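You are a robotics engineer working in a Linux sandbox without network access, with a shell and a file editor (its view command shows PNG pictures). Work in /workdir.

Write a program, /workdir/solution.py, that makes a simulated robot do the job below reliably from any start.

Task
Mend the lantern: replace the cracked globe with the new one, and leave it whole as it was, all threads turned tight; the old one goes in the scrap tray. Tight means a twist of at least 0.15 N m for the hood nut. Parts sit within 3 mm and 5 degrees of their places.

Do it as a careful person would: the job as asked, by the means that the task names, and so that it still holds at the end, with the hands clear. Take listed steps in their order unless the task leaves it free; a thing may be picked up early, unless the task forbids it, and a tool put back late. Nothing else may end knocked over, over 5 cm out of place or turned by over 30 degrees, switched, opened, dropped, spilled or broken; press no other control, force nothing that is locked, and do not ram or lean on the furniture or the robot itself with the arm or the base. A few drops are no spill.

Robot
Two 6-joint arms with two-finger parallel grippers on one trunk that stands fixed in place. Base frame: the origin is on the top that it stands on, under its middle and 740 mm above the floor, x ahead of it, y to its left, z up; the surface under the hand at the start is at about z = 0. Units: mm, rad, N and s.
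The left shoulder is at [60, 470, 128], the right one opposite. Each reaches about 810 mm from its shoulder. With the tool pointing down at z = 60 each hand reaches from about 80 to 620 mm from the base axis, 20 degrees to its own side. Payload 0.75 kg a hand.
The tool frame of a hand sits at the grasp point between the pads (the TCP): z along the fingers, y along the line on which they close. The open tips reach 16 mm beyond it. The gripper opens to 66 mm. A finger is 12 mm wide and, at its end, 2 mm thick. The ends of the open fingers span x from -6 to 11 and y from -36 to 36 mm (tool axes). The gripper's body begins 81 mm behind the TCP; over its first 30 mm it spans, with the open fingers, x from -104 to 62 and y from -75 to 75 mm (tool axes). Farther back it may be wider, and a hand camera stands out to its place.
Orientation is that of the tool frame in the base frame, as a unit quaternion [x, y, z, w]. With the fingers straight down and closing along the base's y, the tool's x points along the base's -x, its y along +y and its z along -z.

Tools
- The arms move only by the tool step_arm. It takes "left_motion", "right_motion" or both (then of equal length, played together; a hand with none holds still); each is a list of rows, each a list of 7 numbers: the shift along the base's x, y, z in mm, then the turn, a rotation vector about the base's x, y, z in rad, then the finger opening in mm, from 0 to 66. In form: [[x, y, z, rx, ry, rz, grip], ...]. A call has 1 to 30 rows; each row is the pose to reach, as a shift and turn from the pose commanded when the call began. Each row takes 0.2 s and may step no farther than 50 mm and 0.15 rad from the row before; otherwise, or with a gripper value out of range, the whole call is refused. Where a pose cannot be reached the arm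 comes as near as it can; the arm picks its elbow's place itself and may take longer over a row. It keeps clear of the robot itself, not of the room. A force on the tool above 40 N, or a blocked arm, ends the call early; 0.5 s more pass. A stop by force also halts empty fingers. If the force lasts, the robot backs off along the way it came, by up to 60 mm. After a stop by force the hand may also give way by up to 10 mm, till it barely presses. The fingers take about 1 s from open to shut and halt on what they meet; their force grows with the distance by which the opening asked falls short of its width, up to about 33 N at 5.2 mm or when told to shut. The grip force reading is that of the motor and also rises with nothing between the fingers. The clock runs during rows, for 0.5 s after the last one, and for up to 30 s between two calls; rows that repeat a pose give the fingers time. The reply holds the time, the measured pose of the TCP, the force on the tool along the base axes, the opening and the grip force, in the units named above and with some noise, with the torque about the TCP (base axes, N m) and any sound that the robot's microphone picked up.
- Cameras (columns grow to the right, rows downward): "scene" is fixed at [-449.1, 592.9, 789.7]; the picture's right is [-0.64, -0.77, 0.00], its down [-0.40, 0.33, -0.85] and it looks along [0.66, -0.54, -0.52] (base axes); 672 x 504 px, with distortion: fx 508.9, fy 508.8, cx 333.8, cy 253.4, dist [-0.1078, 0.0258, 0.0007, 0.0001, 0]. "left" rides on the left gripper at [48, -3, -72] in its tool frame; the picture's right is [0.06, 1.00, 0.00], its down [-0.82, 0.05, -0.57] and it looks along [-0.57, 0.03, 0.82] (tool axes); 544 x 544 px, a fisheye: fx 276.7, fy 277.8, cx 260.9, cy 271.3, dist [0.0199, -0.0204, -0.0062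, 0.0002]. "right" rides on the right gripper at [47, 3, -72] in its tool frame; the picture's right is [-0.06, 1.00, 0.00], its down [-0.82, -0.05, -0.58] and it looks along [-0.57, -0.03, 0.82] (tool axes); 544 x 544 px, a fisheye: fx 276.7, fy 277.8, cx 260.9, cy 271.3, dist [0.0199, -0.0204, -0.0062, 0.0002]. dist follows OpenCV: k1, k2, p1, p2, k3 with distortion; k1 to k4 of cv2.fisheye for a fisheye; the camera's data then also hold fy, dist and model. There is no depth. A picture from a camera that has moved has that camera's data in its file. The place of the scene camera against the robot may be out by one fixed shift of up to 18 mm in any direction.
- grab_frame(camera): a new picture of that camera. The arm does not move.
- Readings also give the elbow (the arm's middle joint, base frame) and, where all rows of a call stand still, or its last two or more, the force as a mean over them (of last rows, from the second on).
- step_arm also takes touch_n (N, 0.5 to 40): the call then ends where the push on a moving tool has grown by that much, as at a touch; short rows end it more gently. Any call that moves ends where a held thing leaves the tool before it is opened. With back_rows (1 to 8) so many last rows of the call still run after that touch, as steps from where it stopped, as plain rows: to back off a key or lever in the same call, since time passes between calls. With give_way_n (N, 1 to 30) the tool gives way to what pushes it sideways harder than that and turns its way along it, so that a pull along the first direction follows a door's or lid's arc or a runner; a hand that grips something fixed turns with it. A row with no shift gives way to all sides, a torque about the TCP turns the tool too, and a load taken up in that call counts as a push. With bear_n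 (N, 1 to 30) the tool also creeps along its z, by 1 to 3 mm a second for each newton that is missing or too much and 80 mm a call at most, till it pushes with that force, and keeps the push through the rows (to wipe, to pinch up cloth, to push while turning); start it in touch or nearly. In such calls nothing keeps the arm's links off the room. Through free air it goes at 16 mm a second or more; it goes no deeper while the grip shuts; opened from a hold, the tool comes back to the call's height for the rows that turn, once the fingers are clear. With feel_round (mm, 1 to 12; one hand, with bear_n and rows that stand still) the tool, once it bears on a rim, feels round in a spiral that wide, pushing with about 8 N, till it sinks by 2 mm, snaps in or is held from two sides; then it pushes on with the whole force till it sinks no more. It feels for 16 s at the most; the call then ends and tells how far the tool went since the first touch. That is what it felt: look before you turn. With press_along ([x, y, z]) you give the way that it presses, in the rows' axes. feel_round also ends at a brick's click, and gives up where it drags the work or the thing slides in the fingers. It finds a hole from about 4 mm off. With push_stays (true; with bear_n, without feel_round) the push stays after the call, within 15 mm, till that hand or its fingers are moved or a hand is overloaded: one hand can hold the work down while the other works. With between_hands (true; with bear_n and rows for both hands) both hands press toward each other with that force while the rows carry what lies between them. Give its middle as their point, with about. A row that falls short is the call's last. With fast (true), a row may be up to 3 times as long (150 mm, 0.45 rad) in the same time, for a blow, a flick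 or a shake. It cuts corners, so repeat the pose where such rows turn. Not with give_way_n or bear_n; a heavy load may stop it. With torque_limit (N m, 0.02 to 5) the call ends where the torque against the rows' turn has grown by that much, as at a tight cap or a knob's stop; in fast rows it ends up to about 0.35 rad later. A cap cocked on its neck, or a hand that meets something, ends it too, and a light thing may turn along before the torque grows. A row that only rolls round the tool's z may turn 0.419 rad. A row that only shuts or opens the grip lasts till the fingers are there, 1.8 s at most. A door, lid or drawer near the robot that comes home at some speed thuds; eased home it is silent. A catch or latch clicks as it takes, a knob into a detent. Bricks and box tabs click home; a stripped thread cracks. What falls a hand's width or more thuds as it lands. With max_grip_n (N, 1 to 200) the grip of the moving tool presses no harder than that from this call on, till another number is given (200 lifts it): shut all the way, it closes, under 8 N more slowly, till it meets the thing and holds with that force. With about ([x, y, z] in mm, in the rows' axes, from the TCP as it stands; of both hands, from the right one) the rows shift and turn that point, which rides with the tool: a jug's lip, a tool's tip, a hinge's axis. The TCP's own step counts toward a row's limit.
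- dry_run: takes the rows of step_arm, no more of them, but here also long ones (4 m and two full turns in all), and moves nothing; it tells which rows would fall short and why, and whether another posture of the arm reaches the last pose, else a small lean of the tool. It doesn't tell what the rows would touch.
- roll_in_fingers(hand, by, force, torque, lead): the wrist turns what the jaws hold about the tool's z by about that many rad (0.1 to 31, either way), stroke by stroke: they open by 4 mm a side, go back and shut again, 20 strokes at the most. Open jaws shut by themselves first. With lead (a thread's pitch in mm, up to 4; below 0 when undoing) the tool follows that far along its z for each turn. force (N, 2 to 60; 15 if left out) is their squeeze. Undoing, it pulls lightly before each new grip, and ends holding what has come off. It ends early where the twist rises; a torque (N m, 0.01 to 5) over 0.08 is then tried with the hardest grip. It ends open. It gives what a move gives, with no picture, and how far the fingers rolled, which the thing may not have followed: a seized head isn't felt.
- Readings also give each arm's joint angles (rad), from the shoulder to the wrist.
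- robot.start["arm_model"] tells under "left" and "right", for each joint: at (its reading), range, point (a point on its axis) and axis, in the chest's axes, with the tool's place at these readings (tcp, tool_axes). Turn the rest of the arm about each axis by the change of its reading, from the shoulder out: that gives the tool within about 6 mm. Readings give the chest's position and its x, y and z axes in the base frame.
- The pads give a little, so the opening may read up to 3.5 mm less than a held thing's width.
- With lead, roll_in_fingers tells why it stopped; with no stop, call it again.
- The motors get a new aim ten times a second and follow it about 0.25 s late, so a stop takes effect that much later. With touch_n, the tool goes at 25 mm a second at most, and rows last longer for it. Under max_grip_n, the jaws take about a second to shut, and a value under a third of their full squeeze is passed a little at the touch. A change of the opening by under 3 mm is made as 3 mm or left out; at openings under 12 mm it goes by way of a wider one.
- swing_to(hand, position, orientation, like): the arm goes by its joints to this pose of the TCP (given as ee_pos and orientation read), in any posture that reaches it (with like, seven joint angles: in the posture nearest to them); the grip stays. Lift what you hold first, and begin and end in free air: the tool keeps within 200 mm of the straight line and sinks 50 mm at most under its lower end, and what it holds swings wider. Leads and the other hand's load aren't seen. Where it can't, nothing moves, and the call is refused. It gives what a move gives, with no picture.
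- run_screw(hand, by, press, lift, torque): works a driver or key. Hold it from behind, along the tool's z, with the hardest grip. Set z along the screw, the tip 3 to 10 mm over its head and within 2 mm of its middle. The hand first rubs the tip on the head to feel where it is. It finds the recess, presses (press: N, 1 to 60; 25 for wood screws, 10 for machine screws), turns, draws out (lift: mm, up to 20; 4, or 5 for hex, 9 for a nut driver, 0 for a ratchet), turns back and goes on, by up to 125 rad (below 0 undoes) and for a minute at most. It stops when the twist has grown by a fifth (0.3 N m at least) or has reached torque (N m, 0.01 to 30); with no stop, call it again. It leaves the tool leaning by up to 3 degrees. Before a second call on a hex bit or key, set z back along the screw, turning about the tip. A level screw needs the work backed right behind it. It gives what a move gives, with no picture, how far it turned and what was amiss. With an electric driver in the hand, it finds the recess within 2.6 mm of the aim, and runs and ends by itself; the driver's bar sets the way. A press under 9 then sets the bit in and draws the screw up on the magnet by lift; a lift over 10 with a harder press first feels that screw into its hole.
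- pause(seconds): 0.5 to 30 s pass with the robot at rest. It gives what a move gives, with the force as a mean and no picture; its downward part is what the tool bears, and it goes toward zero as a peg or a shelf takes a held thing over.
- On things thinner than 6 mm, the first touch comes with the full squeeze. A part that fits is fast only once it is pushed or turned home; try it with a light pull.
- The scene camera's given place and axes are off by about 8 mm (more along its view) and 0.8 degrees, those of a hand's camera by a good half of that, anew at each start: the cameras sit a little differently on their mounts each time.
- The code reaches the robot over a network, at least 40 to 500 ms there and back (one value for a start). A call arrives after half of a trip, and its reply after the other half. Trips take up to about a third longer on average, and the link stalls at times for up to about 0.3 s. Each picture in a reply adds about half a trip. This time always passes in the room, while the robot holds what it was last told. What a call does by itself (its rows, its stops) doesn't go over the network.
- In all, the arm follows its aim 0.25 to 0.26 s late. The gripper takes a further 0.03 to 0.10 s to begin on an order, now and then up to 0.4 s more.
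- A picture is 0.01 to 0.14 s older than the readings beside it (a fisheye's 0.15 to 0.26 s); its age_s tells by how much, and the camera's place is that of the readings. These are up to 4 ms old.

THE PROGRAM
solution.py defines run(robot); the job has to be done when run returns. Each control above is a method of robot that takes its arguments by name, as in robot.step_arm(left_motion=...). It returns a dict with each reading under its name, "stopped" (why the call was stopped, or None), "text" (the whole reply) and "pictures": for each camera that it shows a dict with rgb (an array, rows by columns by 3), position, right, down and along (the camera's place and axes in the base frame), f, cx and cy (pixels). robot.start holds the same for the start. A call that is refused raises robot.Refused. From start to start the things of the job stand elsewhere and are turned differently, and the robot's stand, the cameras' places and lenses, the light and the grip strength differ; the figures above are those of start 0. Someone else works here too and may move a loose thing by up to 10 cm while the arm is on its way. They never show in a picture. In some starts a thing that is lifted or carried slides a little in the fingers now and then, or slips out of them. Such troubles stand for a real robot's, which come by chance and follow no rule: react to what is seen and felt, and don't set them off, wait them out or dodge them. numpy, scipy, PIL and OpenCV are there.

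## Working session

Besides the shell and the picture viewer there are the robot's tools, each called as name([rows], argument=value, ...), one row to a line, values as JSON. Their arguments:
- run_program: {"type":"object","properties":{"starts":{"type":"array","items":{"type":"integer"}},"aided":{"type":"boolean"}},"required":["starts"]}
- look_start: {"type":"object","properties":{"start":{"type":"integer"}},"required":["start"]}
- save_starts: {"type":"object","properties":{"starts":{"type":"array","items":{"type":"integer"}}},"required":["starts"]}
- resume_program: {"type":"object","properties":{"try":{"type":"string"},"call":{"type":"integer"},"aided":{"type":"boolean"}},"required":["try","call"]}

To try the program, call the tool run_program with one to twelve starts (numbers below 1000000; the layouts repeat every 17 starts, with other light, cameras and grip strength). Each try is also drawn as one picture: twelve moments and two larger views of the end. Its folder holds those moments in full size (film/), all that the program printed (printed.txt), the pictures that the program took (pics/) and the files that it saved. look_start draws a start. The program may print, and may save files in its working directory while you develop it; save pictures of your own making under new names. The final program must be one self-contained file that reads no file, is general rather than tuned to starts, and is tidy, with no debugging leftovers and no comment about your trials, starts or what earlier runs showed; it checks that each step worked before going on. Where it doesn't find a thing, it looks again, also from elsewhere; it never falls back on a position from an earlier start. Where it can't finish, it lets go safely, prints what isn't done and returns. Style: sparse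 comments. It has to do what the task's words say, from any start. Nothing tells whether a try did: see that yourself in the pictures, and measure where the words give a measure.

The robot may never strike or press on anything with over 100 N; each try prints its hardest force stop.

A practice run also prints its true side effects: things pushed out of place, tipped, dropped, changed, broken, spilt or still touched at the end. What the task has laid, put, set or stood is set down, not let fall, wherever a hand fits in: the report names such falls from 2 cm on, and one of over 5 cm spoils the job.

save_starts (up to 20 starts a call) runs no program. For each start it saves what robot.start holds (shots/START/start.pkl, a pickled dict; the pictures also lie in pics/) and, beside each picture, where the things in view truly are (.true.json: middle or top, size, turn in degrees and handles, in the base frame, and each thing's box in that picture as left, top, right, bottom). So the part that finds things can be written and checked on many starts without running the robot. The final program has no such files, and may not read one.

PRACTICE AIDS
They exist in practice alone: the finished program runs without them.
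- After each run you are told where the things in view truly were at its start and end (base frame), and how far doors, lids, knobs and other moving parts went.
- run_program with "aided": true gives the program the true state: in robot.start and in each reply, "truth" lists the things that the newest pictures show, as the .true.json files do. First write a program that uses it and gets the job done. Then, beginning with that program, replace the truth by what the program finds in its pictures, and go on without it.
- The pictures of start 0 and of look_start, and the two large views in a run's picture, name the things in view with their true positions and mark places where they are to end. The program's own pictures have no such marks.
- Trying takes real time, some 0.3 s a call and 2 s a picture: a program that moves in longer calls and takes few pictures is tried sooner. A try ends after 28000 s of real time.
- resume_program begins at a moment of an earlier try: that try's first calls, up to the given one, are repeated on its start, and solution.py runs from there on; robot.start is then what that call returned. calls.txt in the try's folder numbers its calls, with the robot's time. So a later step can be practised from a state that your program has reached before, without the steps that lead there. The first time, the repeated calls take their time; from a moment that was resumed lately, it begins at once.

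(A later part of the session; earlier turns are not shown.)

```bash
cd /workdir && cat src/b_arm.py
```

```text
# ---------------------------------------------------------------- arms

SAFE_HEIGHT = 305.0


class Trouble(Exception):
    """A step did not work."""


def upright_tilt(axis):
    """The tilt at which an unrolled hand holds a part upright, from the part's axis in the tool frame."""
    return np.arctan2(-axis[0], -axis[2])


class Arm:
    """One arm. A pose is the grasp point, the tool's tilt away from the shoulder (0 is down) and its roll."""

    def __init__(self, robot, side):
        self.robot, self.side = robot, side
        model = robot.start["arm_model"][side]
        joints = np.array(model["point"], float)
        self.shoulder = joints[1] + robot.start["chest position"]
        self.upper, self.fore = norm(joints[3] - joints[1]), norm(joints[5] - joints[3])
        self.hand = norm(model["tcp"] - joints[5])
        self.slack, self.rise, self.lantern = np.zeros(3), 0.0, np.zeros(3)
        self.doubt = np.diag([4.0, 4, 4, 8, 1000, 1000]) ** 2
        self.trim, self.twist = np.zeros(3), np.zeros(3)
        self.grip, self.part, self.hold = 66.0, None, None
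        self.take_reading(robot.start)
        self.sighted_from = self.reading
        self.restart()
        point, tool = self.reading
        self.aim = (point + 6.5 * UP, turn(turn_onto(tool[:, 2], -UP)) @ tool)

        picture = robot.start["pictures"][side]
        self.lens, self.gains = Fisheye(picture), np.ones(3, np.float32)
        axes = Rotation.from_matrix(np.column_stack([picture[k] for k in ("right", "down", "along")])).as_matrix()
        self.mount = (self.reading[1].T @ axes, (picture["position"] - self.reading[0]) @ self.reading[1])

    def take_reading(self, reply):
        self.reply = reply
        self.reading = (np.array(reply[self.side + "_ee_pos"], float),
                        Rotation.from_quat(reply[self.side + "_orientation"]).as_matrix())
        self.gap = reply[self.side + "_finger_gap"]
        self.push, self.torque = reply[self.side + "_ft_force"][2], reply[self.side + "_wrist_torque"][2]

    def restart(self):
        """Takes the measured pose as the commanded one."""
        self.aim = self.reading
        point, tool = self.pose
        tilt = self.tilt_of(point, tool)
        self.goal = (point, tilt, turn_vector(self.tool_frame(point, tilt, 0).T @ tool)[2])

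    def out(self, point):
        return unit((point - self.shoulder) * FLAT)

    def basis(self, point):
        """Away from the shoulder, across, up."""
        return np.column_stack([self.out(point), np.cross(UP, self.out(point)), UP])

    def station(self, distance, heading, height):
        """A point by its distance from the shoulder and its heading, turned from ahead toward the other arm."""
        sideways = -np.sign(self.shoulder[1]) * np.sin(heading)
        return self.shoulder * FLAT + [distance * np.cos(heading), distance * sideways, height]

    def tilt_of(self, point, tool):
        return np.arctan2(tool[:, 2] @ self.out(point), -tool[2, 2])

    def tool_frame(self, point, tilt, roll):
        out = self.out(point)
        along, across = out * np.sin(tilt) - UP * np.cos(tilt), np.cross(UP, out)
        return np.column_stack([np.cross(across, along), across, along]) @ turn(UP * roll)

    def links(self, point, tilt):
        """Elbow and wrist."""
        wrist = point - self.hand * (self.out(point) * np.sin(tilt) - UP * np.cos(tilt))
        span = norm(wrist - self.shoulder)
        bend = np.arccos(np.clip((self.upper ** 2 + span ** 2 - self.fore ** 2) / (2 * self.upper * span), -1, 1))
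        elbow = self.shoulder + self.upper * turn(np.cross(self.out(point), UP) * bend) @ unit(wrist - self.shoulder)
        return elbow, wrist

    def sag(self, point, tilt):
        """How far above a point the hand has to be sent."""
        return 0.06 * (norm(self.links(point, tilt)[1] - self.shoulder) - 280) - self.rise

    def posture(self, point, tilt):
        """How far the wrist is from the shoulder, and how much it is bent."""
        elbow, wrist = self.links(point + UP * self.sag(point, tilt), tilt + self.slack[0])
        span, forearm, out = wrist - self.shoulder, wrist - elbow, self.out(point)
        return norm(span) * (span @ out > 95), np.arctan2(forearm @ out, -forearm[2]) - tilt - self.slack[0]

    def reaches(self, point, tilt):
        span, bend = self.posture(point, tilt)
        return 150 < span < self.upper + self.fore - 15 and 0.06 < bend < 2.1

    def clearance(self, point, tilt):
        """How near the middle of the forearm and hand comes to the lantern's tip."""
        elbow, wrist = self.links(point, tilt)
        line = np.vstack([np.linspace(elbow, wrist, 60), np.linspace(wrist, point, 40)])
        return norm(line - self.lantern - UP * np.minimum(line[:, 2:], ROD_TOP), axis=1).min()

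    def slack_axes(self, point, tool):
        """The axes about which the hand may be turned against its readings: pitch, forearm, tool."""
        elbow, wrist = self.links(point, self.tilt_of(point, tool))
        return np.column_stack([np.cross(UP, self.out(point)), unit(wrist - elbow), tool[:, 2]])

    def corrected(self, point, tool):
        return point + UP * self.rise, turn(self.slack_axes(point, tool) @ self.slack) @ tool

    @property
    def pose(self):
        return self.corrected(*self.reading)

    def take_bearing(self, view, fit):
        """Kalman update of slack, rise and the lantern's place from one sight of it, standing upright on the table."""
        point, tool = view.reading
        top, axis = (fit.foot + 200 * fit.axis - view.tcp) @ view.tool, fit.axis @ view.tool
        axes = self.slack_axes(point, tool)

        def residual(x):
            frame = turn(axes @ x[:3] * DEG) @ tool
            return np.r_[point + frame @ top + [-x[4], -x[5], x[3] - 200], (frame @ axis)[:2] / DEG]

        moved = norm(point - self.sighted_from[0]) + 200 * norm(tool[:, 2] - self.sighted_from[1][:, 2])
        self.sighted_from = view.reading
        self.doubt += np.diag([0.1, 0.1, 0.1, 0.3, 0.3, 0.3] + moved * np.array([3, 3, 2, 15, 10, 10]) / 1000) ** 2
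        x = np.r_[self.slack / DEG, self.rise, self.lantern[:2]]
        r = residual(x)
        if norm(r[:2]) > 6:
            self.doubt[4:, 4:] += np.eye(2) * norm(r[:2]) ** 2
        slopes = np.column_stack([(residual(x + 0.01 * e) - r) / 0.01 for e in np.eye(6)])
        noise = np.diag([0.3, 0.3, 0.6, 0.4, 0.4] + (norm(top) / 100) ** 2 * np.array([0.5, 0.5, 0.7, 0.08, 0.08])) ** 2
        gain = self.doubt @ slopes.T @ np.linalg.inv(slopes @ self.doubt @ slopes.T + noise)
        x, self.doubt = x - gain @ r, self.doubt - gain @ slopes @ self.doubt
        self.slack, self.rise, self.lantern = x[:3] * DEG, x[3], np.r_[x[4:], 0]

    def command(self, point, tilt, roll):
        tool = self.tool_frame(point, tilt, roll)
        tool = turn(self.slack_axes(point, tool) @ (self.twist - self.slack)) @ tool
        point = point + UP * self.sag(point, tilt) + self.basis(point) @ self.trim
        span = point - self.hand * tool[:, 2] - self.shoulder
        return point - unit(span) * max(0, norm(span) + 6 - self.upper - self.fore), tool

    def row(self, point, tool):
        return [*(point - self.aim[0]).tolist(), *turn_vector(tool @ self.aim[1].T).tolist(), self.grip]

    def play(self, aims, largest_turn=0.13, **options):
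        """Sends the hand through these commanded poses. Returns why it was stopped, if it was."""
        steps, last = [], self.aim
        for point, tool in aims:
            shift, swing = point - last[0], turn_vector(tool @ last[1].T)
            count = int(max(norm(shift) / 45, norm(swing) / largest_turn)) + 1
            steps += [(last[0] + shift * f, turn(swing * f) @ last[1]) for f in np.arange(1, count + 1) / count]
            last = point, tool
        while steps:
            rows = []
            for row in (self.row(*step) for step in steps[:30]):
                if rows and norm(np.subtract(row, rows[-1])[3:6]) > 0.5:
                    break
                rows.append(row)
            self.take_reading(self.robot.step_arm(**{self.side + "_motion": rows}, **options))
            self.aim, steps = steps[len(rows) - 1], steps[len(rows):]
            if self.reply["stopped"]:
                self.restart()
                return self.reply["stopped"]
            if "out of reach" in self.reply["text"] and norm(self.aim[0] - self.reading[0]) > 30:
                self.restart()
                self.aim = self.command(*self.goal)
                return "out of reach"
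        return None

    def follow(self, goals, **options):
        self.goal = goals[-1]
        stop = self.play([self.command(*goal) for goal in goals], **options)
        if self.lost_part:
            raise Trouble(f"the {self.part.name} slipped out of the {self.side} hand")
        if stop:
            raise Trouble(f"the {self.side} arm was stopped: {stop}")

    def path(self, start, end):
        """An eased swing round the shoulder from one pose to another."""
        def polar(point, tilt, roll):
            x, y, _ = point - self.shoulder
            return np.array([np.hypot(x, y), np.arctan2(y, x), point[2], tilt, roll])

        a, b = polar(*start), polar(*end)
        count = int(max(norm(end[0] - start[0]) / 28, norm((b - a)[[1, 3, 4]]) / 0.08)) + 2
        poses = [a + (b - a) * (1 - np.cos(np.pi * k / count)) / 2 for k in range(1, count + 1)]
        return [(self.shoulder * FLAT + [d * np.cos(h), d * np.sin(h), z], tilt, roll) for d, h, z, tilt, roll in poses]

    def tilt_for(self, point, tilt):
        """That tilt, or the nearest with which the point is in reach."""
        tilts = [t for t in tilt + np.arange(-80, 81, 2) * DEG if min(tilt, 0) - 0.2 < t < 1.5 and self.reaches(point, t)]
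        if not tilts:
            raise Trouble(f"{point.round()} is out of the {self.side} arm's reach")
        return min(tilts, key=lambda t: abs(t - tilt))

    def move(self, point, tilt=0.0, roll=0.0):
        end = (point, self.tilt_for(point, tilt), roll)
        self.follow(self.path(self.goal, end) + [end])

    def route(self, point, tilt, roll, over):
        """The poses that lead to a pose by way of a height that clears what is in between."""
        end = (point, self.tilt_for(point, tilt), roll)
        if apart(point, self.goal[0]) <= 25 and abs(roll - self.goal[2]) < 0.5:
            return self.path(self.goal, end) + [end]
        first, second = ((p * FLAT + UP * max(p[2], over), t, r) for p, t, r in (self.goal, end))
        first, second = ((p, self.tilt_for(p, t), r) for p, t, r in (first, second))
        up = self.path(self.goal, first) if norm(first[0] - self.goal[0]) > 0.1 else []
        across, down = self.path(first, second), self.path(second, end)
        shared = min(4, len(across) // 2, len(down) // 2)
        corner = [(a[0] + d[0] - second[0], a[1] + d[1] - second[1], a[2]) for a, d in zip(across[-shared:], down)]
        return up + across[:-shared] + corner + down[shared:] + [end]

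    def travel(self, point, tilt=0.0, roll=0.0, over=SAFE_HEIGHT):
        self.follow(self.route(point, tilt, roll, over))

    def can_travel(self, point, tilt, roll, over):
        """Whether the hand can come to that pose without meeting the robot itself."""
        goals = self.route(point, tilt, roll, over)
        goals = goals[:-8:len(goals) // 15 + 1] + goals[-8:]
        reply = self.robot.dry_run(**{self.side + "_motion": [self.row(*self.command(*goal)) for goal in goals]})
        return "robot's body" not in reply["text"]

    def settle(self, point, tilt=0.0, roll=0.0, within=0.6, lead=6.0):
        """Comes to a pose exactly. It always comes in the same way, so that the joints' friction stays the same."""
        above = point + self.basis(point) @ [lead, lead, 15]
        for _ in range(4):
            self.follow([(p, tilt, roll) for p in (above, above, above, point + 10 * UP, point + 5 * UP, point, point)])
            at, tool = self.pose
            off, askew = (point - at) @ self.basis(point), turn_vector(self.tool_frame(point, tilt, roll) @ tool.T)
            if norm(off[:2]) < within and abs(off[2]) < 2.5 + within and norm(askew[:2]) < 0.8 * DEG:
                return
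            axes = self.slack_axes(at, tool)
            self.trim = (self.trim + off * [0.9, 0.8, 0.7]).clip(-15, 15)
            self.twist = (self.twist + np.linalg.solve(axes.T @ axes + 0.1 * np.eye(3), axes.T @ askew)).clip(-0.08, 0.08)

    def nudge(self, point):
        """A small correction toward a point, without leaving it."""
        aimed, tilt, roll = self.goal
        self.trim = (self.trim + 0.7 * (aimed - self.pose[0]) @ self.basis(point)).clip(-15, 15)
        self.follow([(point, tilt, roll)] * 2)

    def plumb(self, height, pace=5.0):
        """Goes straight up or down. Returns how far above that height the hand ends."""
        point, tilt, roll = self.goal
        heights = np.linspace(point[2], height, int(abs(height - point[2]) / pace) + 2)
        self.follow([(point * FLAT + z * UP, tilt, roll) for z in [*heights[1:], height]])
        return self.pose[0][2] - height

    def sink_to(self, height):
        """Goes down until the hand itself is at that height."""
        lag = self.plumb(height + 3) + 3
        if lag > 1.5:
            self.plumb(self.goal[0][2] - min(lag, 12))

    def touch_down(self, height):
        """Lowers the held part in small steps until it rests on something, which is expected at that height."""
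        lag = free = self.plumb(self.goal[0][2] - 4, 2)
        idle = self.push
        while self.load.foot[2] > height - 15:
            before, lag = lag, self.plumb(self.goal[0][2] - 3, 2)
            above = self.load.foot[2] - height
            if self.push - idle > 9 or lag - free > (3.5 if above < 5 else 8) and (lag - before > 1.8 or above < 0):
                return True
            if lag - free > 16:
                break
            free = min(free + 0.3, lag)
        return False

    def draw(self, height):
        """A long way straight up or down, steering back to the line after each stretch."""
        stretch, rising, trim = 10, height > self.goal[0][2], self.trim.copy()
        self.trim[0] += 2 * rising
        while abs(height - self.goal[0][2]) > 0.1:
            self.plumb(self.goal[0][2] + np.clip(height - self.goal[0][2], -stretch, stretch), stretch / 4)
            point = self.goal[0]
            self.trim[0] = np.clip(self.trim[0] + 0.8 * (point - self.pose[0]) @ self.out(point), -15, 15)
            stretch = min(2 * stretch, 32)
        if rising:
            self.trim = trim

    def roll(self, angle, pace=0.4):
        """Rolls the wrist alone."""
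        point, tilt, start = self.goal
        rolls = np.linspace(0, angle - start, int(abs(angle - start) / pace) + 2)[1:]
        self.goal = (point, tilt, angle)
        if stop := self.play([(self.aim[0], self.aim[1] @ turn(UP * r)) for r in rolls], 0.41):
            raise Trouble(f"the {self.side} wrist was stopped: {stop}")

    def shut(self, force):
        self.grip = 0.0
        self.play([self.aim], max_grip_n=force)
        return self.gap

    def open(self, gap=66.0):
        if self.grip != gap:
            self.grip, self.part = float(gap), None
            self.play([self.aim])

    def look(self):
        return View(self, self.robot.grab_frame(camera=self.side)["pictures"][self.side])

    def grasp(self, part, place):
        """Shuts on a part that is at that place."""
        point, tool = self.pose
        if abs(self.shut(part.force) - part.width) > 5:
            self.open(part.opening)
            raise Trouble(f"the {part.name} is not between the fingers")
        self.part, self.hold = part, Place((place.foot - point) @ tool * [1, 0, 1], place.axis @ tool * [1, 0, 1])

    @property
    def lost_part(self):
        return self.part and self.gap < self.part.width / 2

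    @property
    def load(self):
        """Where the held part is."""
        point, tool = self.pose
        return Place(point + tool @ self.hold.foot, tool @ unit(self.hold.axis))

    def carrying(self, foot):
        """The grasp point and tilt with which the held part stands upright at foot."""
        point, tilt = foot, upright_tilt(self.hold.axis)
        for _ in range(3):
            point = foot - self.tool_frame(point, tilt, 0) @ self.hold.foot
        return point, tilt
```

```bash
cd /workdir && sed -n 1,330p src/a_see.py
```

```text
"""Mends the lantern: nut and hood off, cracked globe into the scrap tray, new globe in, hood and nut on.

All parts are round, so each is placed by fitting its outline in the hand cameras' pictures. The arms are
soft: contact is told from how far a hand trails its command. Units are mm, rad and N.
"""
from collections import namedtuple
from contextlib import suppress
from dataclasses import dataclass
from functools import partial
from itertools import chain, islice, product

import cv2
import numpy as np
from scipy import ndimage
from scipy.spatial.transform import Rotation

UP = np.array([0.0, 0.0, 1.0])
FLAT = np.array([1.0, 1.0, 0.0])
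DEG = np.pi / 180
norm = np.linalg.norm


def unit(v):
    return v / (norm(v, axis=-1, keepdims=True) + 1e-12)


def turn(vector):
    return Rotation.from_rotvec(vector).as_matrix()


def turn_vector(matrix):
    return Rotation.from_matrix(matrix).as_rotvec()


def turn_onto(a, b):
    """Shortest turn that takes direction a to direction b."""
    axis = np.cross(a, b)
    return unit(axis + [1e-9, 0, 0]) * np.arctan2(norm(axis), a @ b)


def apart(a, b):
    return norm((a - b)[..., :2], axis=-1)


def ramp(x, low, high):
    return np.clip((x - low) / (high - low), 0, 1)


# ---------------------------------------------------------------- colours and shapes

TABLE_COLOUR = np.array([128.0, 162.0, 130.0], np.float32)


def red(c):
    r, g, b = np.moveaxis(c, -1, 0)
    return ramp((r - np.maximum(g, b)) / (r + 15), 0.2, 0.4) * ramp((g - b) / (r - b + 15).clip(15), 0.42, 0.25)


def not_red(c):
    return 1 - red(c)


def brass(c):
    r, g, b = np.moveaxis(c, -1, 0)
    hue = (g - b) / (r - b).clip(15)
    return ramp((r - b) / (r + 15), 0.3, 0.45) * ramp(hue, 0.35, 0.5) * ramp(hue, 1.1, 0.95)


def golden(c):
    return ramp(1 - c[..., 1] / (c[..., 0] + 1), 0.07, 0.15)


def warm(c):
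    r, g, b = np.moveaxis(c, -1, 0)
    return ramp((r - b) / (r + 15), 0.15, 0.35)


def sooty(c):
    r, g, b = np.moveaxis(c, -1, 0)
    return ramp((r - b) / (r + 15), 0.02, 0.12)


def not_sooty(c):
    return 1 - sooty(c)


def glassy(c):
    r, g, b = np.moveaxis(c, -1, 0)
    return ramp((b - g) / (g + 15), -0.175, -0.11)


def blue(c):
    r, g, b = np.moveaxis(c, -1, 0)
    return ramp((b - r) / (b + 15), 0.07, 0.2)


def deep_blue(c):
    r, g, b = np.moveaxis(c, -1, 0)
    return ramp((b - r) / (b + 15), 0.15, 0.3) * ramp((b - g) / (b + 15), 0.04, 0.13)


def green(c):
    r, g, b = np.moveaxis(c, -1, 0)
    return ramp((g - r) / (g + 5), 0.08, 0.14) * ramp((g - b) / (g + 5), 0.07, 0.13) * ramp(g, 60, 85) \
        * ramp((g - b) / (g + 5), 0.42, 0.32)


def grey(c):
    return ramp(np.ptp(c, axis=-1) / (c.max(-1) + 5), 0.16, 0.1) * ramp(c.max(-1), 70, 100)


def shaded(c):
    return ramp(c.max(-1), 150, 110)


def dark(c):
    return ramp(c.max(-1), 125, 90) * ramp(np.ptp(c, axis=-1), 30, 18)


# A convex piece of a round part as (radius, height) points. Its outline is sought as an edge of its colour,
# as a bright line (RIM) or not at all (None). A loose piece may sit a little off the part's axis.
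Piece = namedtuple("Piece", "profile colour loose")
RIM = "rim"


def piece(colour, *profile):
    return Piece(np.array(profile, float), colour, False)


def raised(pieces, height, loose=False):
    return [Piece(p.profile + [0, height], p.colour, loose) for p in pieces]


GLOBE_SEAT, HOOD_SEAT, NUT_SEAT, THREAD_TOP, ROD_TOP, ROD_WIDTH = 124.0, 190.0, 222.0, 228.0, 236.0, 6.0
CANISTER = [piece(blue, (46, 4), (52, 8), (53.4, 14.5), (53.7, 46), (53, 60), (42.75, 79), (24, 90))]
CUP = [piece(None, (14, 110), (35, 120), (35, 132))]
CUP_RIM = [piece(RIM, (33, 132.3))]
TUBE = [piece(brass, (6, 192), (6, 218))]
HOOD = [piece(red, (42.15, 0.1), (42.1, 1.5), (30, 9), (17.5, 14.8)), piece(red, (17.8, 15), (17.3, 31), (16.4, 32.2))]
NUT = [piece(warm, (7.3, 0), (7.3, 3)), piece(warm, (12.2, 3.6), (12.4, 15), (12, 17.3), (5, 20))]
NUT_CROWN = [piece(brass, (12.2, 16), (12, 17.3), (5, 20))]
GLOBE_RIM = [piece(RIM, (28, 70))]
GLASS, SOOTY_GLASS, CLEAR_GLASS = ([piece(colour, (29, 0), (29, 70))] for colour in (None, sooty, glassy))
CLEAR_GLOBE = CLEAR_GLASS + GLOBE_RIM
BARE_LANTERN = CANISTER + CUP + CUP_RIM + TUBE
SOOTY_LANTERN = BARE_LANTERN + raised(SOOTY_GLASS, GLOBE_SEAT, True)
GLAZED_LANTERN = BARE_LANTERN + raised(GLOBE_RIM, GLOBE_SEAT, True)
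HOODED_LANTERN = CANISTER + CUP + raised(GLASS, GLOBE_SEAT) + raised(HOOD, HOOD_SEAT)

# Where a round part is: the middle of its underside, and its axis.
Place = namedtuple("Place", "foot axis")
Fit = namedtuple("Fit", "foot axis shares count")


def stands(place):
    return place.axis[2] > 0.8


def extent(pieces):
    """A part's radius and height."""
    return np.vstack([one.profile for one in pieces]).max(0)


def middle_of(pieces, place):
    return place.foot + place.axis * extent(pieces)[1] / 2


def rest_height(pieces, axis):
    """How high the foot lies when a part rests on the table with its axis so."""
    radius, height = np.vstack([one.profile for one in pieces]).T
    return (radius * norm(axis[:2]) - height * axis[2]).max()


def end_for_end(pieces, place):
    return Place(place.foot + place.axis * extent(pieces)[1], -place.axis)


def frame_of(place):
    return turn(turn_onto(UP, place.axis))


def outline(profile, eye):
    """Points on a piece's outline as seen from eye, with their outward normals."""
    angle = np.linspace(0, 2 * np.pi, 96, endpoint=False)
    points = np.vstack([np.column_stack([r * np.cos(angle), r * np.sin(angle), np.full(96, z)]) for r, z in profile])
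    middle = points.mean(0)
    seen = (points - eye) @ turn(turn_onto(UP, unit(middle - eye)))
    flat = seen[:, :2] / seen[:, 2:].clip(5)
    order = cv2.convexHull((flat * 1000).astype(np.float32), returnPoints=False).ravel()
    order = np.append(order, order[0])
    run = np.r_[0, np.cumsum(norm(np.diff(flat[order], axis=0), axis=1))]

    def along(at):
        return np.column_stack([np.interp(at % run[-1], run, points[order, k]) for k in range(3)])

    at = np.linspace(0, run[-1], int(np.clip(run[-1] / 0.012, 24, 160)), endpoint=False)
    spots = along(at)
    normals = unit(np.cross(along(at + 0.002) - along(at - 0.002), spots - eye))
    return spots, normals * np.sign(((spots - middle) * normals).sum(1))[:, None]


def blocked(spots, eye, profile, both_ways=False):
    """Which spots lie behind a piece (or, both ways, in front of it too)."""
    steps = np.arange(-90 if both_ways else 3, 230, 2.0)
    ray = spots[:, None] + unit(eye - spots)[:, None] * steps[:, None]
    radius, height = np.hypot(ray[..., 0], ray[..., 1]), ray[..., 2]
    inside = (height > profile[0, 1] - 1) & (height < profile[-1, 1] + 1)
    return (inside & (radius < np.interp(height, profile[:, 1], profile[:, 0]) + 1.5)).any(1)


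# ---------------------------------------------------------------- pictures

def strips(image, pixels, normals, reach):
    """Colours along each normal, every half pixel."""
    offsets = np.arange(-reach - 5, reach + 5.01, 0.5)
    total = 0
    for side in (-1, 0, 1):
        at = (pixels + side * normals[:, ::-1] * [1, -1])[:, None] + normals[:, None] * offsets[:, None]
        total = total + cv2.remap(image, at.astype(np.float32), None, cv2.INTER_LINEAR)
    return offsets, total / 3


def peaks(signal, near, offsets):
    """Offset and height of each row's peak close to the given index."""
    rows = np.arange(len(signal))
    at = near + signal[rows[:, None], near[:, None] + np.arange(-3, 4)].argmax(1) - 3
    before, top, after = (signal[rows, at + k] for k in (-1, 0, 1))
    fine = 0.25 * (before - after) / np.minimum(before - 2 * top + after, -1e-6)
    return offsets[at] + fine.clip(-0.5, 0.5), np.where((top >= before) & (top >= after), top, 0)


def find_edges(image, pixels, normals, reach, colour):
    offsets, colours = strips(image, pixels, normals, reach)
    rows = np.arange(len(pixels))
    if colour is RIM:
        light = colours.min(2)
        smooth = ndimage.gaussian_filter1d(light, 2, axis=1)
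        score = smooth[:, 10:-10] - np.maximum(smooth[:, 3:-17], smooth[:, 17:-3])
        best = score.argmax(1)
        shift, height = peaks(-ndimage.gaussian_filter1d(light, 3, axis=1, order=2), best + 10, offsets)
        found = (score[rows, best] > 5) & (height > 0)
    else:
        match = ndimage.uniform_filter1d(colour(colours), 5, axis=1)
        step = match[:, 5:-15] - match[:, 15:-5]
        if colour is sooty:
            colours = 480 * colours / (colours.sum(2, keepdims=True) + 30)
        slope = ndimage.gaussian_filter1d(colours, 1.6, axis=1, order=1)
        best = (step * np.sqrt(norm(slope, axis=2)[:, 10:-10])).argmax(1)
        change = unit(colours[rows, best + 15] - colours[rows, best + 5])
        shift, height = peaks((slope * change[:, None]).sum(2), best + 10, offsets)
        found = (step[rows, best] > 0.45) & (height > 2)
    return pixels + normals * shift[:, None], found


def robust_step(residual, x, spread, scale, first=False):
    """One Gauss-Newton step that discounts outliers, with x held to zero within spread."""
    r = residual(x)
    slopes = np.column_stack([(residual(x + 0.01 * e) - r) / 0.01 for e in np.eye(len(x))])
    weights = 1 / (1 + (r / ((6 if first else 2) * scale)) ** 2) / scale ** 2
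    prior = np.diag(1 / np.square(spread))
    return x - np.linalg.solve(slopes.T @ (slopes * weights[:, None]) + prior, slopes.T @ (weights * r) + prior @ x)


class Fisheye:
    def __init__(self, picture):
        self.focal = np.array([picture["f"], picture.get("fy", picture["f"])])
        self.middle = np.array([picture["cx"], picture["cy"]])
        self.poly = np.r_[np.array(picture["dist"])[3::-1], 1]

    def pixels(self, points):
        off = np.hypot(points[..., 0], points[..., 1]) + 1e-9
        angle = np.arctan2(off, points[..., 2]).clip(0, 1.4)
        return points[..., :2] * (angle * np.polyval(self.poly, angle ** 2) / off)[..., None] * self.focal + self.middle

    def rays(self, pixels):
        flat = (pixels - self.middle) / self.focal
        bent = norm(flat, axis=-1) + 1e-9
        angle = bent
        for _ in range(10):
            angle = np.minimum(bent / np.polyval(self.poly, angle ** 2), 1.4)
        return np.concatenate([flat * (np.sin(angle) / bent)[..., None], np.cos(angle)[..., None]], -1)


def finger_corners(gap, side):
    """Corners of a finger's outline in the tool frame: outer edge, tip, inner edge."""
    corners = np.array([(15.16, 14.87, -16.04), (8.93, 2.56, 13.96), (8.93, 0.06, 13.96), (-0.81, 0.06, 13.96),
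                        (-22.49, 6.11, -46.04)])
    return (corners + [0, gap / 2, 0]) * [1, side, 1]


def finger_edges(gap):
    points, directions = [], []
    for side in (-1, 1):
        corners = finger_corners(gap, side)
        for start, parts in ((0, np.linspace(0, 0.9, 14)), (2, np.linspace(0.2, 0.8, 6)), (3, np.linspace(0.06, 1, 20))):
            edge = corners[start + 1] - corners[start]
            points.append(corners[start] + edge * parts[:, None])
            directions.append(np.tile(-side * unit(edge), (len(parts), 1)))
    return np.vstack(points), np.vstack(directions)


def fit_mount(lens, given, views):
    """The camera's axes and place in the tool frame, from where it sees the fingers."""
    points, directions = finger_edges(views[0].gap)

    def mount(x):
        return given[0] @ turn(x[3:] * DEG), given[1] + x[:3]

    def project(x, at):
        axes, eye = mount(x)
        return lens.pixels((at - eye) @ axes)

    def with_normals(x):
        pixels = project(x, points)
        return pixels, unit(project(x, points + 0.1 * directions) - pixels)[:, ::-1] * [1, -1]

    shade = cv2.GaussianBlur(np.mean([np.minimum(v.image.max(2), 130) for v in views], 0), (0, 0), 2)

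    def contrast(x):
        pixels, normals = with_normals(x)
        sides = [ndimage.map_coordinates(shade, (pixels + k * normals).T[::-1], order=1) for k in (3, -3)]
        return (sides[0] - sides[1])[points[:, 2] > -2].mean()

    across = np.arange(-12, 12.1, 1.5)
    x = max((np.array([a, b, c, 0, 0, 0]) for a in across for b in across for c in range(-20, 21, 5)), key=contrast)
    for reach in (10, 6, 4, 2, 2):
        pixels, normals = with_normals(x)
        edges, found = map(np.array, zip(*(find_edges(v.image, pixels, normals, reach, dark) for v in views)))

        def residual(x):
```

```bash
cd /workdir && sed -n 330,580p src/a_see.py; cat dev/wrap.py
```

```text
        def residual(x):
            return ((project(x, points) - edges) * normals).sum(-1)[found]

        for _ in range(4):
            x = robust_step(residual, x, [6, 6, 8, 0.3, 0.3, 0.3], max(0.15, reach / 10) * len(views) ** 0.25)
    return mount(x)


class View:
    """A hand camera's picture, with the table's colour as the white balance."""

    def __init__(self, arm, picture):
        self.arm, self.lens, self.gap = arm, arm.lens, arm.gap
        self.reading = arm.reading
        image = picture["rgb"].astype(np.float32)
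        r, g, b = image[::4, ::4].reshape(-1, 3).T
        table = (g > 1.08 * r) & (g > 1.03 * b) & (g < 1.5 * b) & (g > 70)
        if table.mean() > 0.04:
            arm.gains = TABLE_COLOUR / np.median([r[table], g[table], b[table]], axis=1)
        self.image = image * arm.gains
        self.update()

    def update(self):
        self.tcp, self.tool = self.arm.corrected(*self.reading)
        axes, eye = self.arm.mount
        self.axes, self.eye = self.tool @ axes, self.tcp + self.tool @ eye
        self.clear = np.zeros(self.image.shape[:2], np.uint8)
        cv2.circle(self.clear, tuple(self.lens.middle.astype(int).tolist()), 288, 1, -1)
        for side in (-1, 1):
            corners = finger_corners(self.gap, side)
            corners = np.vstack([corners, corners[-1] + [(0, 0, -50), (30, 70 * side, -50)],
                                 corners[0] + [(5, 70 * side, -25), (8, 12 * side, -5)], corners[0]])
            edge = np.vstack([np.linspace(a, b, 8) for a, b in zip(corners, corners[1:])])
            cv2.fillPoly(self.clear, [self.lens.pixels((edge - eye) @ axes).round().astype(np.int32)], 0)
        self.clear = cv2.erode(self.clear, np.ones((7, 7), np.uint8), borderValue=0)

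    def pixels(self, points):
        return self.lens.pixels((points - self.eye) @ self.axes)

    def shows(self, pixels):
        return ndimage.map_coordinates(self.clear, np.moveaxis(pixels, -1, 0)[::-1], order=0) > 0

    def hide(self, pieces, place):
        """Leaves out of the picture what a held part covers."""
        frame = frame_of(place)
        for one in pieces:
            spots, normals = outline(one.profile, (self.eye - place.foot) @ frame)
            edge = self.pixels((spots + 1.5 * normals) @ frame.T + place.foot)
            cv2.fillPoly(self.clear, [edge.round().astype(np.int32)], 0)

    def visible_outline(self, one, pieces, place):
        frame = frame_of(place)
        eye = (self.eye - place.foot) @ frame
        spots, normals = outline(one.profile, eye)
        keep = np.ones(len(spots), bool)
        for other in pieces:
            if other is not one and other.colour is not RIM and not (one.colour is RIM and other.colour in (None, glassy)):
                keep &= ~blocked(spots, eye, other.profile, other.colour is one.colour)
        if one.colour is blue:
            keep &= spots[:, 2] > 11
        spots, normals = spots @ frame.T + place.foot, normals @ frame.T
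        keep &= self.shows(self.pixels(spots))
        return spots[keep], normals[keep]

    def fit(self, pieces, guess, spread, reaches=(16, 8, 4, 2)):
        """Fits a part's outline. spread is how far it may lie from the guess: sideways, in height, in degrees of tilt."""
        start = frame_of(guess)

        def place(x, loose=False):
            return Place(guess.foot + start @ (x[:3] + loose * np.r_[x[5:], 0]), start @ unit(np.r_[x[3:5] * DEG, 1]))

        def misses(x):
            result = []
            for (profile, _, loose), planes, ranges, _ in sightings:
                foot, axis = place(x, loose)
                along = planes @ axis
                reach_out = (np.sqrt(1 - along ** 2)[:, None] * profile[:, 0] + along[:, None] * profile[:, 1]).max(1)
                result.append((reach_out + planes @ (foot - self.eye)) / ranges * self.lens.focal[0])
            return result

        x = np.zeros(7)
        for reach in reaches:
            sightings = []
            for one in pieces:
                if one.colour is None:
                    continue
                spots, normals = self.visible_outline(one, pieces, place(x, one.loose))
                sought, planes = len(spots), normals
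                if sought:
                    pixels = self.pixels(spots)
                    across = unit(self.pixels(spots + 0.1 * normals) - pixels)
                    if one.colour is RIM:
                        across *= np.clip(160 / norm(spots - self.eye, axis=1), 1, 3)[:, None]
                    edges, found = find_edges(self.image, pixels, across, reach, one.colour)
                    found &= self.shows(edges) & (one.colour is not RIM or reach <= 6)
                    rays, spots = self.lens.rays(edges[found]) @ self.axes.T, spots[found]
                    planes = unit(normals[found] - rays * (rays * normals[found]).sum(1)[:, None])
                sightings.append((one, planes, norm(spots - self.eye, axis=1), sought))
            for k in range(4):
                x = robust_step(lambda x: np.concatenate(misses(x)), x, np.array([*spread, 1])[[0, 0, 1, 2, 2, 3, 3]],
                                max(0.5, reach / 6), k == 0)
        good = np.array([(abs(m) < 1.2).sum() for m in misses(x)])
        return Fit(*place(x), good / np.maximum([s[3] for s in sightings], 8), good.sum())

    def follow(self, kind, place):
        """The best fit of a thing that is about at that place."""
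        return max((self.fit(kind.pieces, place, spread, reaches)
                    for spread, reaches in (((3, 3, 3), (10, 6, 4, 2)), ((8, 8, 8), (30, 20, 10, 6, 4, 2)))),
                   key=lambda fit: fit.count)

    def plan(self, values, height, grid):
        """The picture's values laid out on a level plane, and where the plane is in view."""
        pixels = self.pixels(grid + UP * height)
        seen = self.shows(pixels)
        return cv2.remap(values.astype(np.float32), pixels.astype(np.float32), None, cv2.INTER_LINEAR) * seen, seen

    def share(self, colour, middle, radius, axis=UP):
        """How much of what shows of a circle has that colour."""
        angle = np.linspace(0, 2 * np.pi, 60)
        circle = radius * np.column_stack([np.cos(angle), np.sin(angle), 0 * angle]) @ frame_of(Place(middle, axis)).T
        values, seen = self.plan(colour(self.image), 0, middle + circle[None])
        return values.sum() / max(seen.sum(), 1)

    def rims(self):
        light = cv2.GaussianBlur(self.image.min(2), (0, 0), 0.8)
        return ramp(light - cv2.morphologyEx(light, cv2.MORPH_OPEN, np.ones((9, 9), np.uint8)), 4, 16)

    def spot(self, bands, near, within, cell=3.0, shape=np.hypot):
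        """Likely places of a thing with their scores, best first. Each band (values, height, from, to) should be full."""
        steps = np.arange(-within - 90, within + 90, cell)
        grid = np.stack(np.meshgrid(near[0] + steps, near[1] + steps, [0.0], indexing="ij"), -1)[:, :, 0]
        score = (apart(grid, near) < within).astype(np.float32)
        for values, height, inner, outer in bands:
            line = np.arange(-np.ceil(1.6 * outer / cell), np.ceil(1.6 * outer / cell) + 1) * cell
            radius = shape(*np.meshgrid(line, line, indexing="ij"))
            band = ((radius >= inner) & (radius <= outer)).astype(np.float32)
            full, seen = (cv2.filter2D(m.astype(np.float32), -1, band / band.sum()) for m in self.plan(values, height, grid))
            score *= full / np.maximum(seen, 0.55)
        found = []
        while len(found) < 3 and score.max() > 0.15:
            best = grid[np.unravel_index(score.argmax(), score.shape)]
            found.append((score.max(), best))
            score[apart(grid, best) < 15] = 0
        return found

    def find(self, kind, near, within):
        """The best fit of a thing that stands upright within reach of near, or None."""
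        guesses = [near * FLAT] + [p for _, p in self.spot(kind.bands(self), near, within, kind.cell)]
        spread, reaches = kind.leeway
        fits = [self.fit(kind.pieces, Place(guess, UP), leeway, reaches)
                for guess in guesses for leeway in (spread, (spread[0], 2, 0.05))]
        best = max(fits, key=lambda f: f.count)
        middle = (best.foot + best.axis * kind.pieces[-1].profile[0, 1]) * FLAT
        ray = unit((middle - self.eye) * FLAT)
        starts = [Place(best.foot, best.axis)] + [Place(middle + step * ray, UP) for step in (-10, 0, 10)]
        fits = [self.fit(kind.pieces, start, spread, (6, 5, 3, 2)) for start in starts]
        fits = [f for f in fits if convinces(f, kind) and abs(f.foot[2]) < 25 and f.axis[2] > 0.98]
        return max(fits, key=lambda f: f.count, default=None)

    def grounded(self, kind, place, axis):
        """The place with that axis, moved along the line of sight until the part rests on the table."""
        to_middle, ray = axis * extent(kind.pieces)[1] / 2, middle_of(kind.pieces, place) - self.eye
        ray *= (rest_height(kind.pieces, axis) + to_middle[2] - self.eye[2]) / ray[2]
        return Place(self.eye + ray - to_middle, axis)

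    def find_fallen(self, kind, near, within, tray=None):
        """The place of a part that stands, lies or is upside down, on the bare table or in the tray; or None."""
        radius, height = extent(kind.pieces)
        spots = [spot for bands in {kind.bands, kind.lying} - {None} for _, spot in self.spot(bands(self), near, within, kind.cell)
                 if self.share(green, spot + UP * height / 2, 1.3 * radius + 12) > 0.35
                 or tray is not None and apart(spot, tray) < 70]
        fits = []
        for spot, axis in product(spots, [UP, -UP] + HEADINGS * bool(kind.lying)):
            foot = spot - axis * FLAT * height / 2 + UP * rest_height(kind.pieces, axis)
            fit = self.fit(kind.pieces, Place(foot, axis), (radius / 2, radius / 2, 2 if axis[2] else 10), kind.leeway[1])
            fit = self.fit(kind.pieces, self.grounded(kind, fit, axis if axis[2] else unit(fit.axis * FLAT)),
                           (3, 3, 1 if axis[2] else 6), (6, 4, 2))
            if convinces(fit, kind) and abs(fit.foot[2] - rest_height(kind.pieces, fit.axis)) < 15:
                fits.append(fit)
        best = max(fits, key=lambda fit: fit.count * (1.25 if abs(fit.axis[2]) > 0.9 else 1), default=None)
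        return best and self.right_way_round(kind, best)

    def right_way_round(self, kind, fit):
        """Tells a part's ends apart. A foot is hollow, and a lying nut's dome mirrors the table."""
        if abs(fit.axis[2]) > 0.7:
            place = self.grounded(kind, fit, UP)
            wrong = kind.hollow and self.share(shaded, end_for_end(kind.pieces, place).foot, kind.hollow) > 0.35
        else:
            away = fit.axis @ (middle_of(kind.pieces, fit) - self.eye)
            place = self.grounded(kind, fit, unit(fit.axis * FLAT) * np.copysign(1, away))
            wrong = kind is NUT_KIND and self.share(golden, place.foot + 2 * place.axis, 6, place.axis) < 0.33
        return end_for_end(kind.pieces, place) if wrong else place

    def find_tray(self, near, within):
        """The score and the middle of the likeliest tray."""
        bands = [(1 - green(self.image), 22, 50, 60), (green(self.image), 14, 64, 78), (grey(self.image), 10, 0, 48)]
        found = []
        for c, s in zip(np.cos(np.arange(0, 180, 12) * DEG), np.sin(np.arange(0, 180, 12) * DEG)):
            found += self.spot(bands, near, within, 4, lambda x, y: np.maximum(abs(c * x + s * y) - 10, abs(c * y - s * x)))
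        return max(found, key=lambda f: f[0], default=(0, near))


def convinces(fit, kind):
    return (fit.shares >= kind.needs).all(1).any()


def hood_bands(height):
    return lambda view: [(red(view.image), height + 10, 0, 36), (not_red(view.image), height + 5, 52, 66)]


def canister_bands(view):
    return [(deep_blue(view.image), 55, 30, 46), (1 - deep_blue(view.image), 50, 70, 85)]


def nut_bands(view):
    return [(brass(view.image), 15, 0, 9), (1 - brass(view.image), 12, 20, 28)]


def clear_bands(view):
    return [(view.rims(), 70, 26, 30), (1 - view.rims(), 70, 34, 42), (1 - dark(view.image), 70, 0, 24)]


def lying_bands(colour):
    return lambda view: [(colour(view.image), 29, 0, 26), (1 - colour(view.image), 29, 56, 66)]


def sooty_bands(view):
    return [(sooty(view.image) * (1 - brass(view.image)) * not_red(view.image), 60, 18, 28), (not_sooty(view.image), 45, 50, 65)]


# How a thing is found: its pieces, bands and cell for spot, spread and reaches for fit, least share of each outline,
# its bands when it lies, and a radius within which its underside is dark.
Kind = namedtuple("Kind", "pieces bands cell leeway needs lying hollow", defaults=(None, 0))
HEADINGS = [np.array([np.cos(angle), np.sin(angle), 0]) for angle in np.arange(0, 360, 30) * DEG]
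WIDE = ((30, 10, 3), (25, 15, 8, 4, 2))
HOODED_KIND = Kind(HOODED_LANTERN, hood_bands(HOOD_SEAT), 3, WIDE, [(0, 0.6, 0)])
BARE_KIND = Kind(BARE_LANTERN, canister_bands, 3, WIDE, [(0.4, 0.4, 0), (0, 0.4, 0.55)])
SOOTY_KIND = Kind(SOOTY_LANTERN, canister_bands, 3, WIDE, [(0.4, 0, 0, 0.35), (0, 0.5, 0.5, 0.3)])
GLAZED_KIND = Kind(GLAZED_LANTERN, canister_bands, 3, WIDE, [(0.4, 0, 0, 0.5), (0, 0.4, 0.5, 0.5)])
NUT_KIND = Kind(NUT, nut_bands, 2, ((10, 4, 1), (12, 6, 3, 2)), [(0, 0.5)], nut_bands, 1.5)
HOOD_KIND = Kind(HOOD, hood_bands(0), 3, ((15, 8, 2), (20, 10, 5, 2)), [(0.7, 0)], None, 10)
OLD_KIND = Kind(SOOTY_GLASS, sooty_bands, 2, ((12, 8, 2), (16, 8, 4, 2)), [(0.5,)], lying_bands(sooty))
NEW_KIND = Kind(CLEAR_GLOBE, clear_bands, 2, ((10, 8, 2), (10, 6, 5, 3, 2)), [(0.3, 0.7), (0.6, 0.4), (0.7, 0)], lying_bands(glassy))


# ======== development wrapper
import os, pickle, time, traceback, functools
np.set_printoptions(precision=1, suppress=True, linewidth=250)
class Dev:
    tr=None; views=[]; fits=[]; depth=0; now=0.; calls=0; truth={}; job=None; drops=[]
def say(*a): print(f'{Dev.now:6.1f}'+' '*Dev.depth,*a,file=Dev.tr,flush=True)
def short(x):
    if isinstance(x,Arm): return x.side[0].upper()
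    if isinstance(x,Part): return x.name
    if isinstance(x,View): return f'v{x.no}'
    if isinstance(x,Fit): return f'Fit({x.foot} tilt{x.axis[:2]/DEG} {np.array2string(x.shares,precision=2)} n{x.count})'
    if isinstance(x,(float,np.floating)): return f'{x:.2f}'
    if isinstance(x,(tuple,list)): return '('+','.join(short(y) for y in x)+')'
    return str(x)[:80]
class Rec:
    def __init__(s,robot): s.r=robot; s.start=robot.start; s.Refused=robot.Refused; s.note(robot.start)
    def note(s,rep):
        Dev.now=rep.get('time',Dev.now)
        t=rep.get('truth') or []
        for o in (t['things'] if isinstance(t,dict) else t): Dev.truth[o['name']]=o
    def __getattr__(s,name):
        def f(**kw):
            if name=='step_arm' and Dev.drops:
                key=next(k for k in kw if k.endswith('_motion')); rows=kw[key]; arm=next(a for a in Dev.job.arms if a.side==key[:-7])
                if arm.part and arm.part.name==Dev.drops[0][0] and norm(rows[-1][:2])>90:
                    Dev.drops[0][2]-=1
                    if Dev.drops[0][2]<0:
                        k=int(Dev.drops.pop(0)[1]*len(rows)); g=min(66,arm.part.width+7)
                        s.r.step_arm(**{key:rows[:k]+[r[:6]+[g] for r in rows[k:k+3]]}); Dev.calls+=1
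                        rep=s.r.step_arm(**{key:[[0,0,0,0,0,0,0]]}); Dev.calls+=1; s.note(rep); say('!! dropped at',rep[arm.side+'_ee_pos'])
                        return dict(rep,stopped='dev drop')
            rep=getattr(s.r,name)(**kw); Dev.calls+=1; s.note(rep)
            if rep.get('stopped') or rep.get('sound'): say('!!',name,rep.get('stopped'),rep.get('sound'))
            for l in rep.get('text','').split('\n'):
                if name!='dry_run' and any(w in l for w in('heard','short by')): say('!! text',l[:300])
            return rep
        return f
def state(a):
    p,R=a.pose; g=a.goal; r=a.reply; h=a.side
    return (f"goal {g[0]} t{g[1]/DEG:.0f} r{g[2]:.2f} off {(p-g[0])@a.basis(p)} rot {turn_vector(R@a.tool_frame(*g).T)@a.basis(p)/DEG} trim {a.trim} gap {a.gap}"
            f" F {r[h+'_ft_force']} Tz {r[h+'_wrist_torque'][2]} #{Dev.calls}")
def trace(cls,name,after=None,enter=False):
    fn=getattr(cls,name)
    @functools.wraps(fn)
    def w(s,*a,**k):
        if enter: say('>',name,*map(short,a),k or '')
        Dev.depth+=enter
        try: r=fn(s,*a,**k)
        finally: Dev.depth-=enter
        if after:
            m=after(s,a,r)
            if m: say(name,m)
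        return r
    setattr(cls,name,w)
def _view(v,a,r):
    v.no=len(Dev.views); os.makedirs('im',exist_ok=True); cv2.imwrite(f'im/{v.no:03d}.png',a[1]['rgb'][:,:,::-1])
    Dev.views.append(dict(side=v.arm.side,reading=v.reading,gap=v.gap,gains=v.arm.gains,time=Dev.now,truth={k:(o.get('centre',o.get('top')),o.get('tilt'),o.get('yaw')) for k,o in Dev.truth.items()},fits=[],held=(v.arm.part.name,tuple(v.arm.hold)) if v.arm.part else None)); _upd(v,a,r)
def _upd(v,a,r):
    if hasattr(v,'no'): Dev.views[v.no].update(mount=v.arm.mount,slack=v.arm.slack,rise=v.arm.rise)
def _name(p): return next(k for k,x in globals().items() if x is p)
def _fit(v,a,r): Dev.views[v.no]['fits'].append((_name(a[0]),tuple(a[1]),a[2:],tuple(r)))
def _tr(n):
    o=Dev.truth.get(n); return f"true {o.get('centre',o.get('top'))} tilt {o.get('tilt')}" if o else ''
def install():
    trace(View,'__init__',_view); trace(View,'update',_upd); trace(View,'fit',_fit)
    trace(View,'find',lambda v,a,r:f'v{v.no} {_name(a[0])} {short(r)}')
    trace(View,'find_fallen',lambda v,a,r:f'v{v.no} {_name(a[0])} {r and r.foot} {r and r.axis.round(2).tolist()}')
    trace(View,'find_tray',lambda v,a,r:f'v{v.no} {short(r)} {_tr("scrap tray")}')
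    trace(Arm,'take_bearing',lambda s,a,r:f'{s.side[0]} slack {s.slack/DEG} rise {s.rise:.1f} lantern {s.lantern[:2]} {_tr("cracked globe")}')
    for n in('follow','roll','shut','open'): trace(Arm,n,lambda s,a,r:s.side[0]+' '+state(s))
    for n in('settle','draw','travel'): trace(Arm,n,None,True)
    trace(Job,'check_hold',lambda s,a,r:f'v{len(Dev.views)-1} {short(Fit(*max(Dev.views[-1]["fits"],key=lambda f:f[3][3])[3]))} hold {a[0].hold and a[0].hold.foot} {a[0].hold and np.array(a[0].hold.axis)/DEG}')
    for n,f in list(vars(Job).items()):
        if callable(f) and n not in('__init__','look','lookouts','views_round','leeway','best_spot','not_done','check_hold','sight_lantern','locate','take_turn','lantern_kind','holder','next_step','spot_in_tray','mend','note_free','open_table','skyline','sight_fallen','clear_height','approach_lantern'):
            trace(Job,n,(lambda s,a,r:short(r)) if n in('room_for','way_for','grip_for','is_handy','is_seated','nut_stands_proud','feel_nut') else None,True)
    trace(Arm,'touch_down',lambda s,a,r:f'{r} foot {s.load.foot} lantern {s.lantern[:2]}')
    trace(Job,'next_step',lambda s,a,r:checkpoint(s,r))
    trace(Job,'__init__',lambda s,a,r:setattr(Dev,'job',s))
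    ti=Trouble.__init__
    Trouble.__init__=lambda s,m:(say('!! TROUBLE',m),ti(s,m))[1]
    fm=fit_mount
    def fm2(*a):
        r=fm(*a); say('mount',r[1]); return r
    globals()['fit_mount']=fm2
def job_state(j):
    nm=lambda p:p and p.name
    A=[{k:(nm(v) if k=='part' else tuple(v) if isinstance(v,Place) else v) for k,v in vars(a).items() if k not in('robot','lens','reply')} for a in j.arms]
    J={k:v for k,v in vars(j).items() if k not in('arms','robot')}
    J.update(fitter=j.fitter and j.arms.index(j.fitter),fitted=[p.name for p in j.fitted],places={p.name:v for p,v in j.places.items()},lost={p.name:v for p,v in j.lost.items()})
    return dict(A=A,J=J,calls=Dev.calls,start=Dev.start,time=Dev.now)
def checkpoint(j,r):
    if j.fitter: pickle.dump(job_state(j),open(f'ck_{Dev.calls}.pkl','wb'))
    f=getattr(r,'func',r); return f'CK {Dev.calls} {f and f.__name__} {short(getattr(r,"args",""))}'
def resumed(robot,S):
    now=robot.start; robot.start=S['start']; j=Job(robot); P={p.name:p for p in(NUT_PART,HOOD_PART,OLD_GLOBE,NEW_GLOBE)}; P[None]=None
    for a,d in zip(j.arms,S['A']):
        vars(a).update(d); a.part=P[d['part']]; a.hold=d['hold'] and Place(*d['hold'])
    J=S['J']; vars(j).update(J); j.fitter=j.arms[J['fitter']]; j.fitted=[P[n] for n in J['fitted']]; j.places={P[n]:v for n,v in J['places'].items()}; j.lost={P[n]:v for n,v in J.get('lost',{}).items()}
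    if j.free.shape!=PLAN.shape[:2]:
        f=np.zeros(PLAN.shape[:2],bool); f[15:15+j.free.shape[0],17:17+j.free.shape[1]]=j.free; j.free=f
    Dev.calls=S['calls']; Dev.start=S['start']
    return j
RESUME=None
real_run=run
def run(robot):
    Dev.tr=open('trace.txt','w'); install(); t0=time.time()
    st=dict(robot.start); st['pictures']={c:dict(p,rgb=p['rgb'][:2,:2]) for c,p in (st.get('pictures') or {}).items()}; Dev.start=st
    if RESUME:
        import base64,zlib; S=min((pickle.loads(zlib.decompress(base64.b64decode(x))) for x in RESUME),key=lambda S:sum(norm(a['reading'][0]-robot.start[a['side']+'_ee_pos']) for a in S['A'])+abs(S.get('time',robot.start['time'])-robot.start['time'])); r=Rec(robot); j=resumed(r,S); st=Dev.start
        Job.__init__=lambda s,robot:vars(s).update(vars(j)) or setattr(Dev,'job',s)
    try: real_run(Rec(robot))
    except Exception as e:
        say(traceback.format_exc()); print('FAILED',repr(e)[:300])
    finally:
        pickle.dump(dict(start=st,views=Dev.views),open('log.pkl','wb')); print(f'sim {Dev.now:.0f} real {time.time()-t0:.0f} calls {Dev.calls} views {len(Dev.views)}')
```

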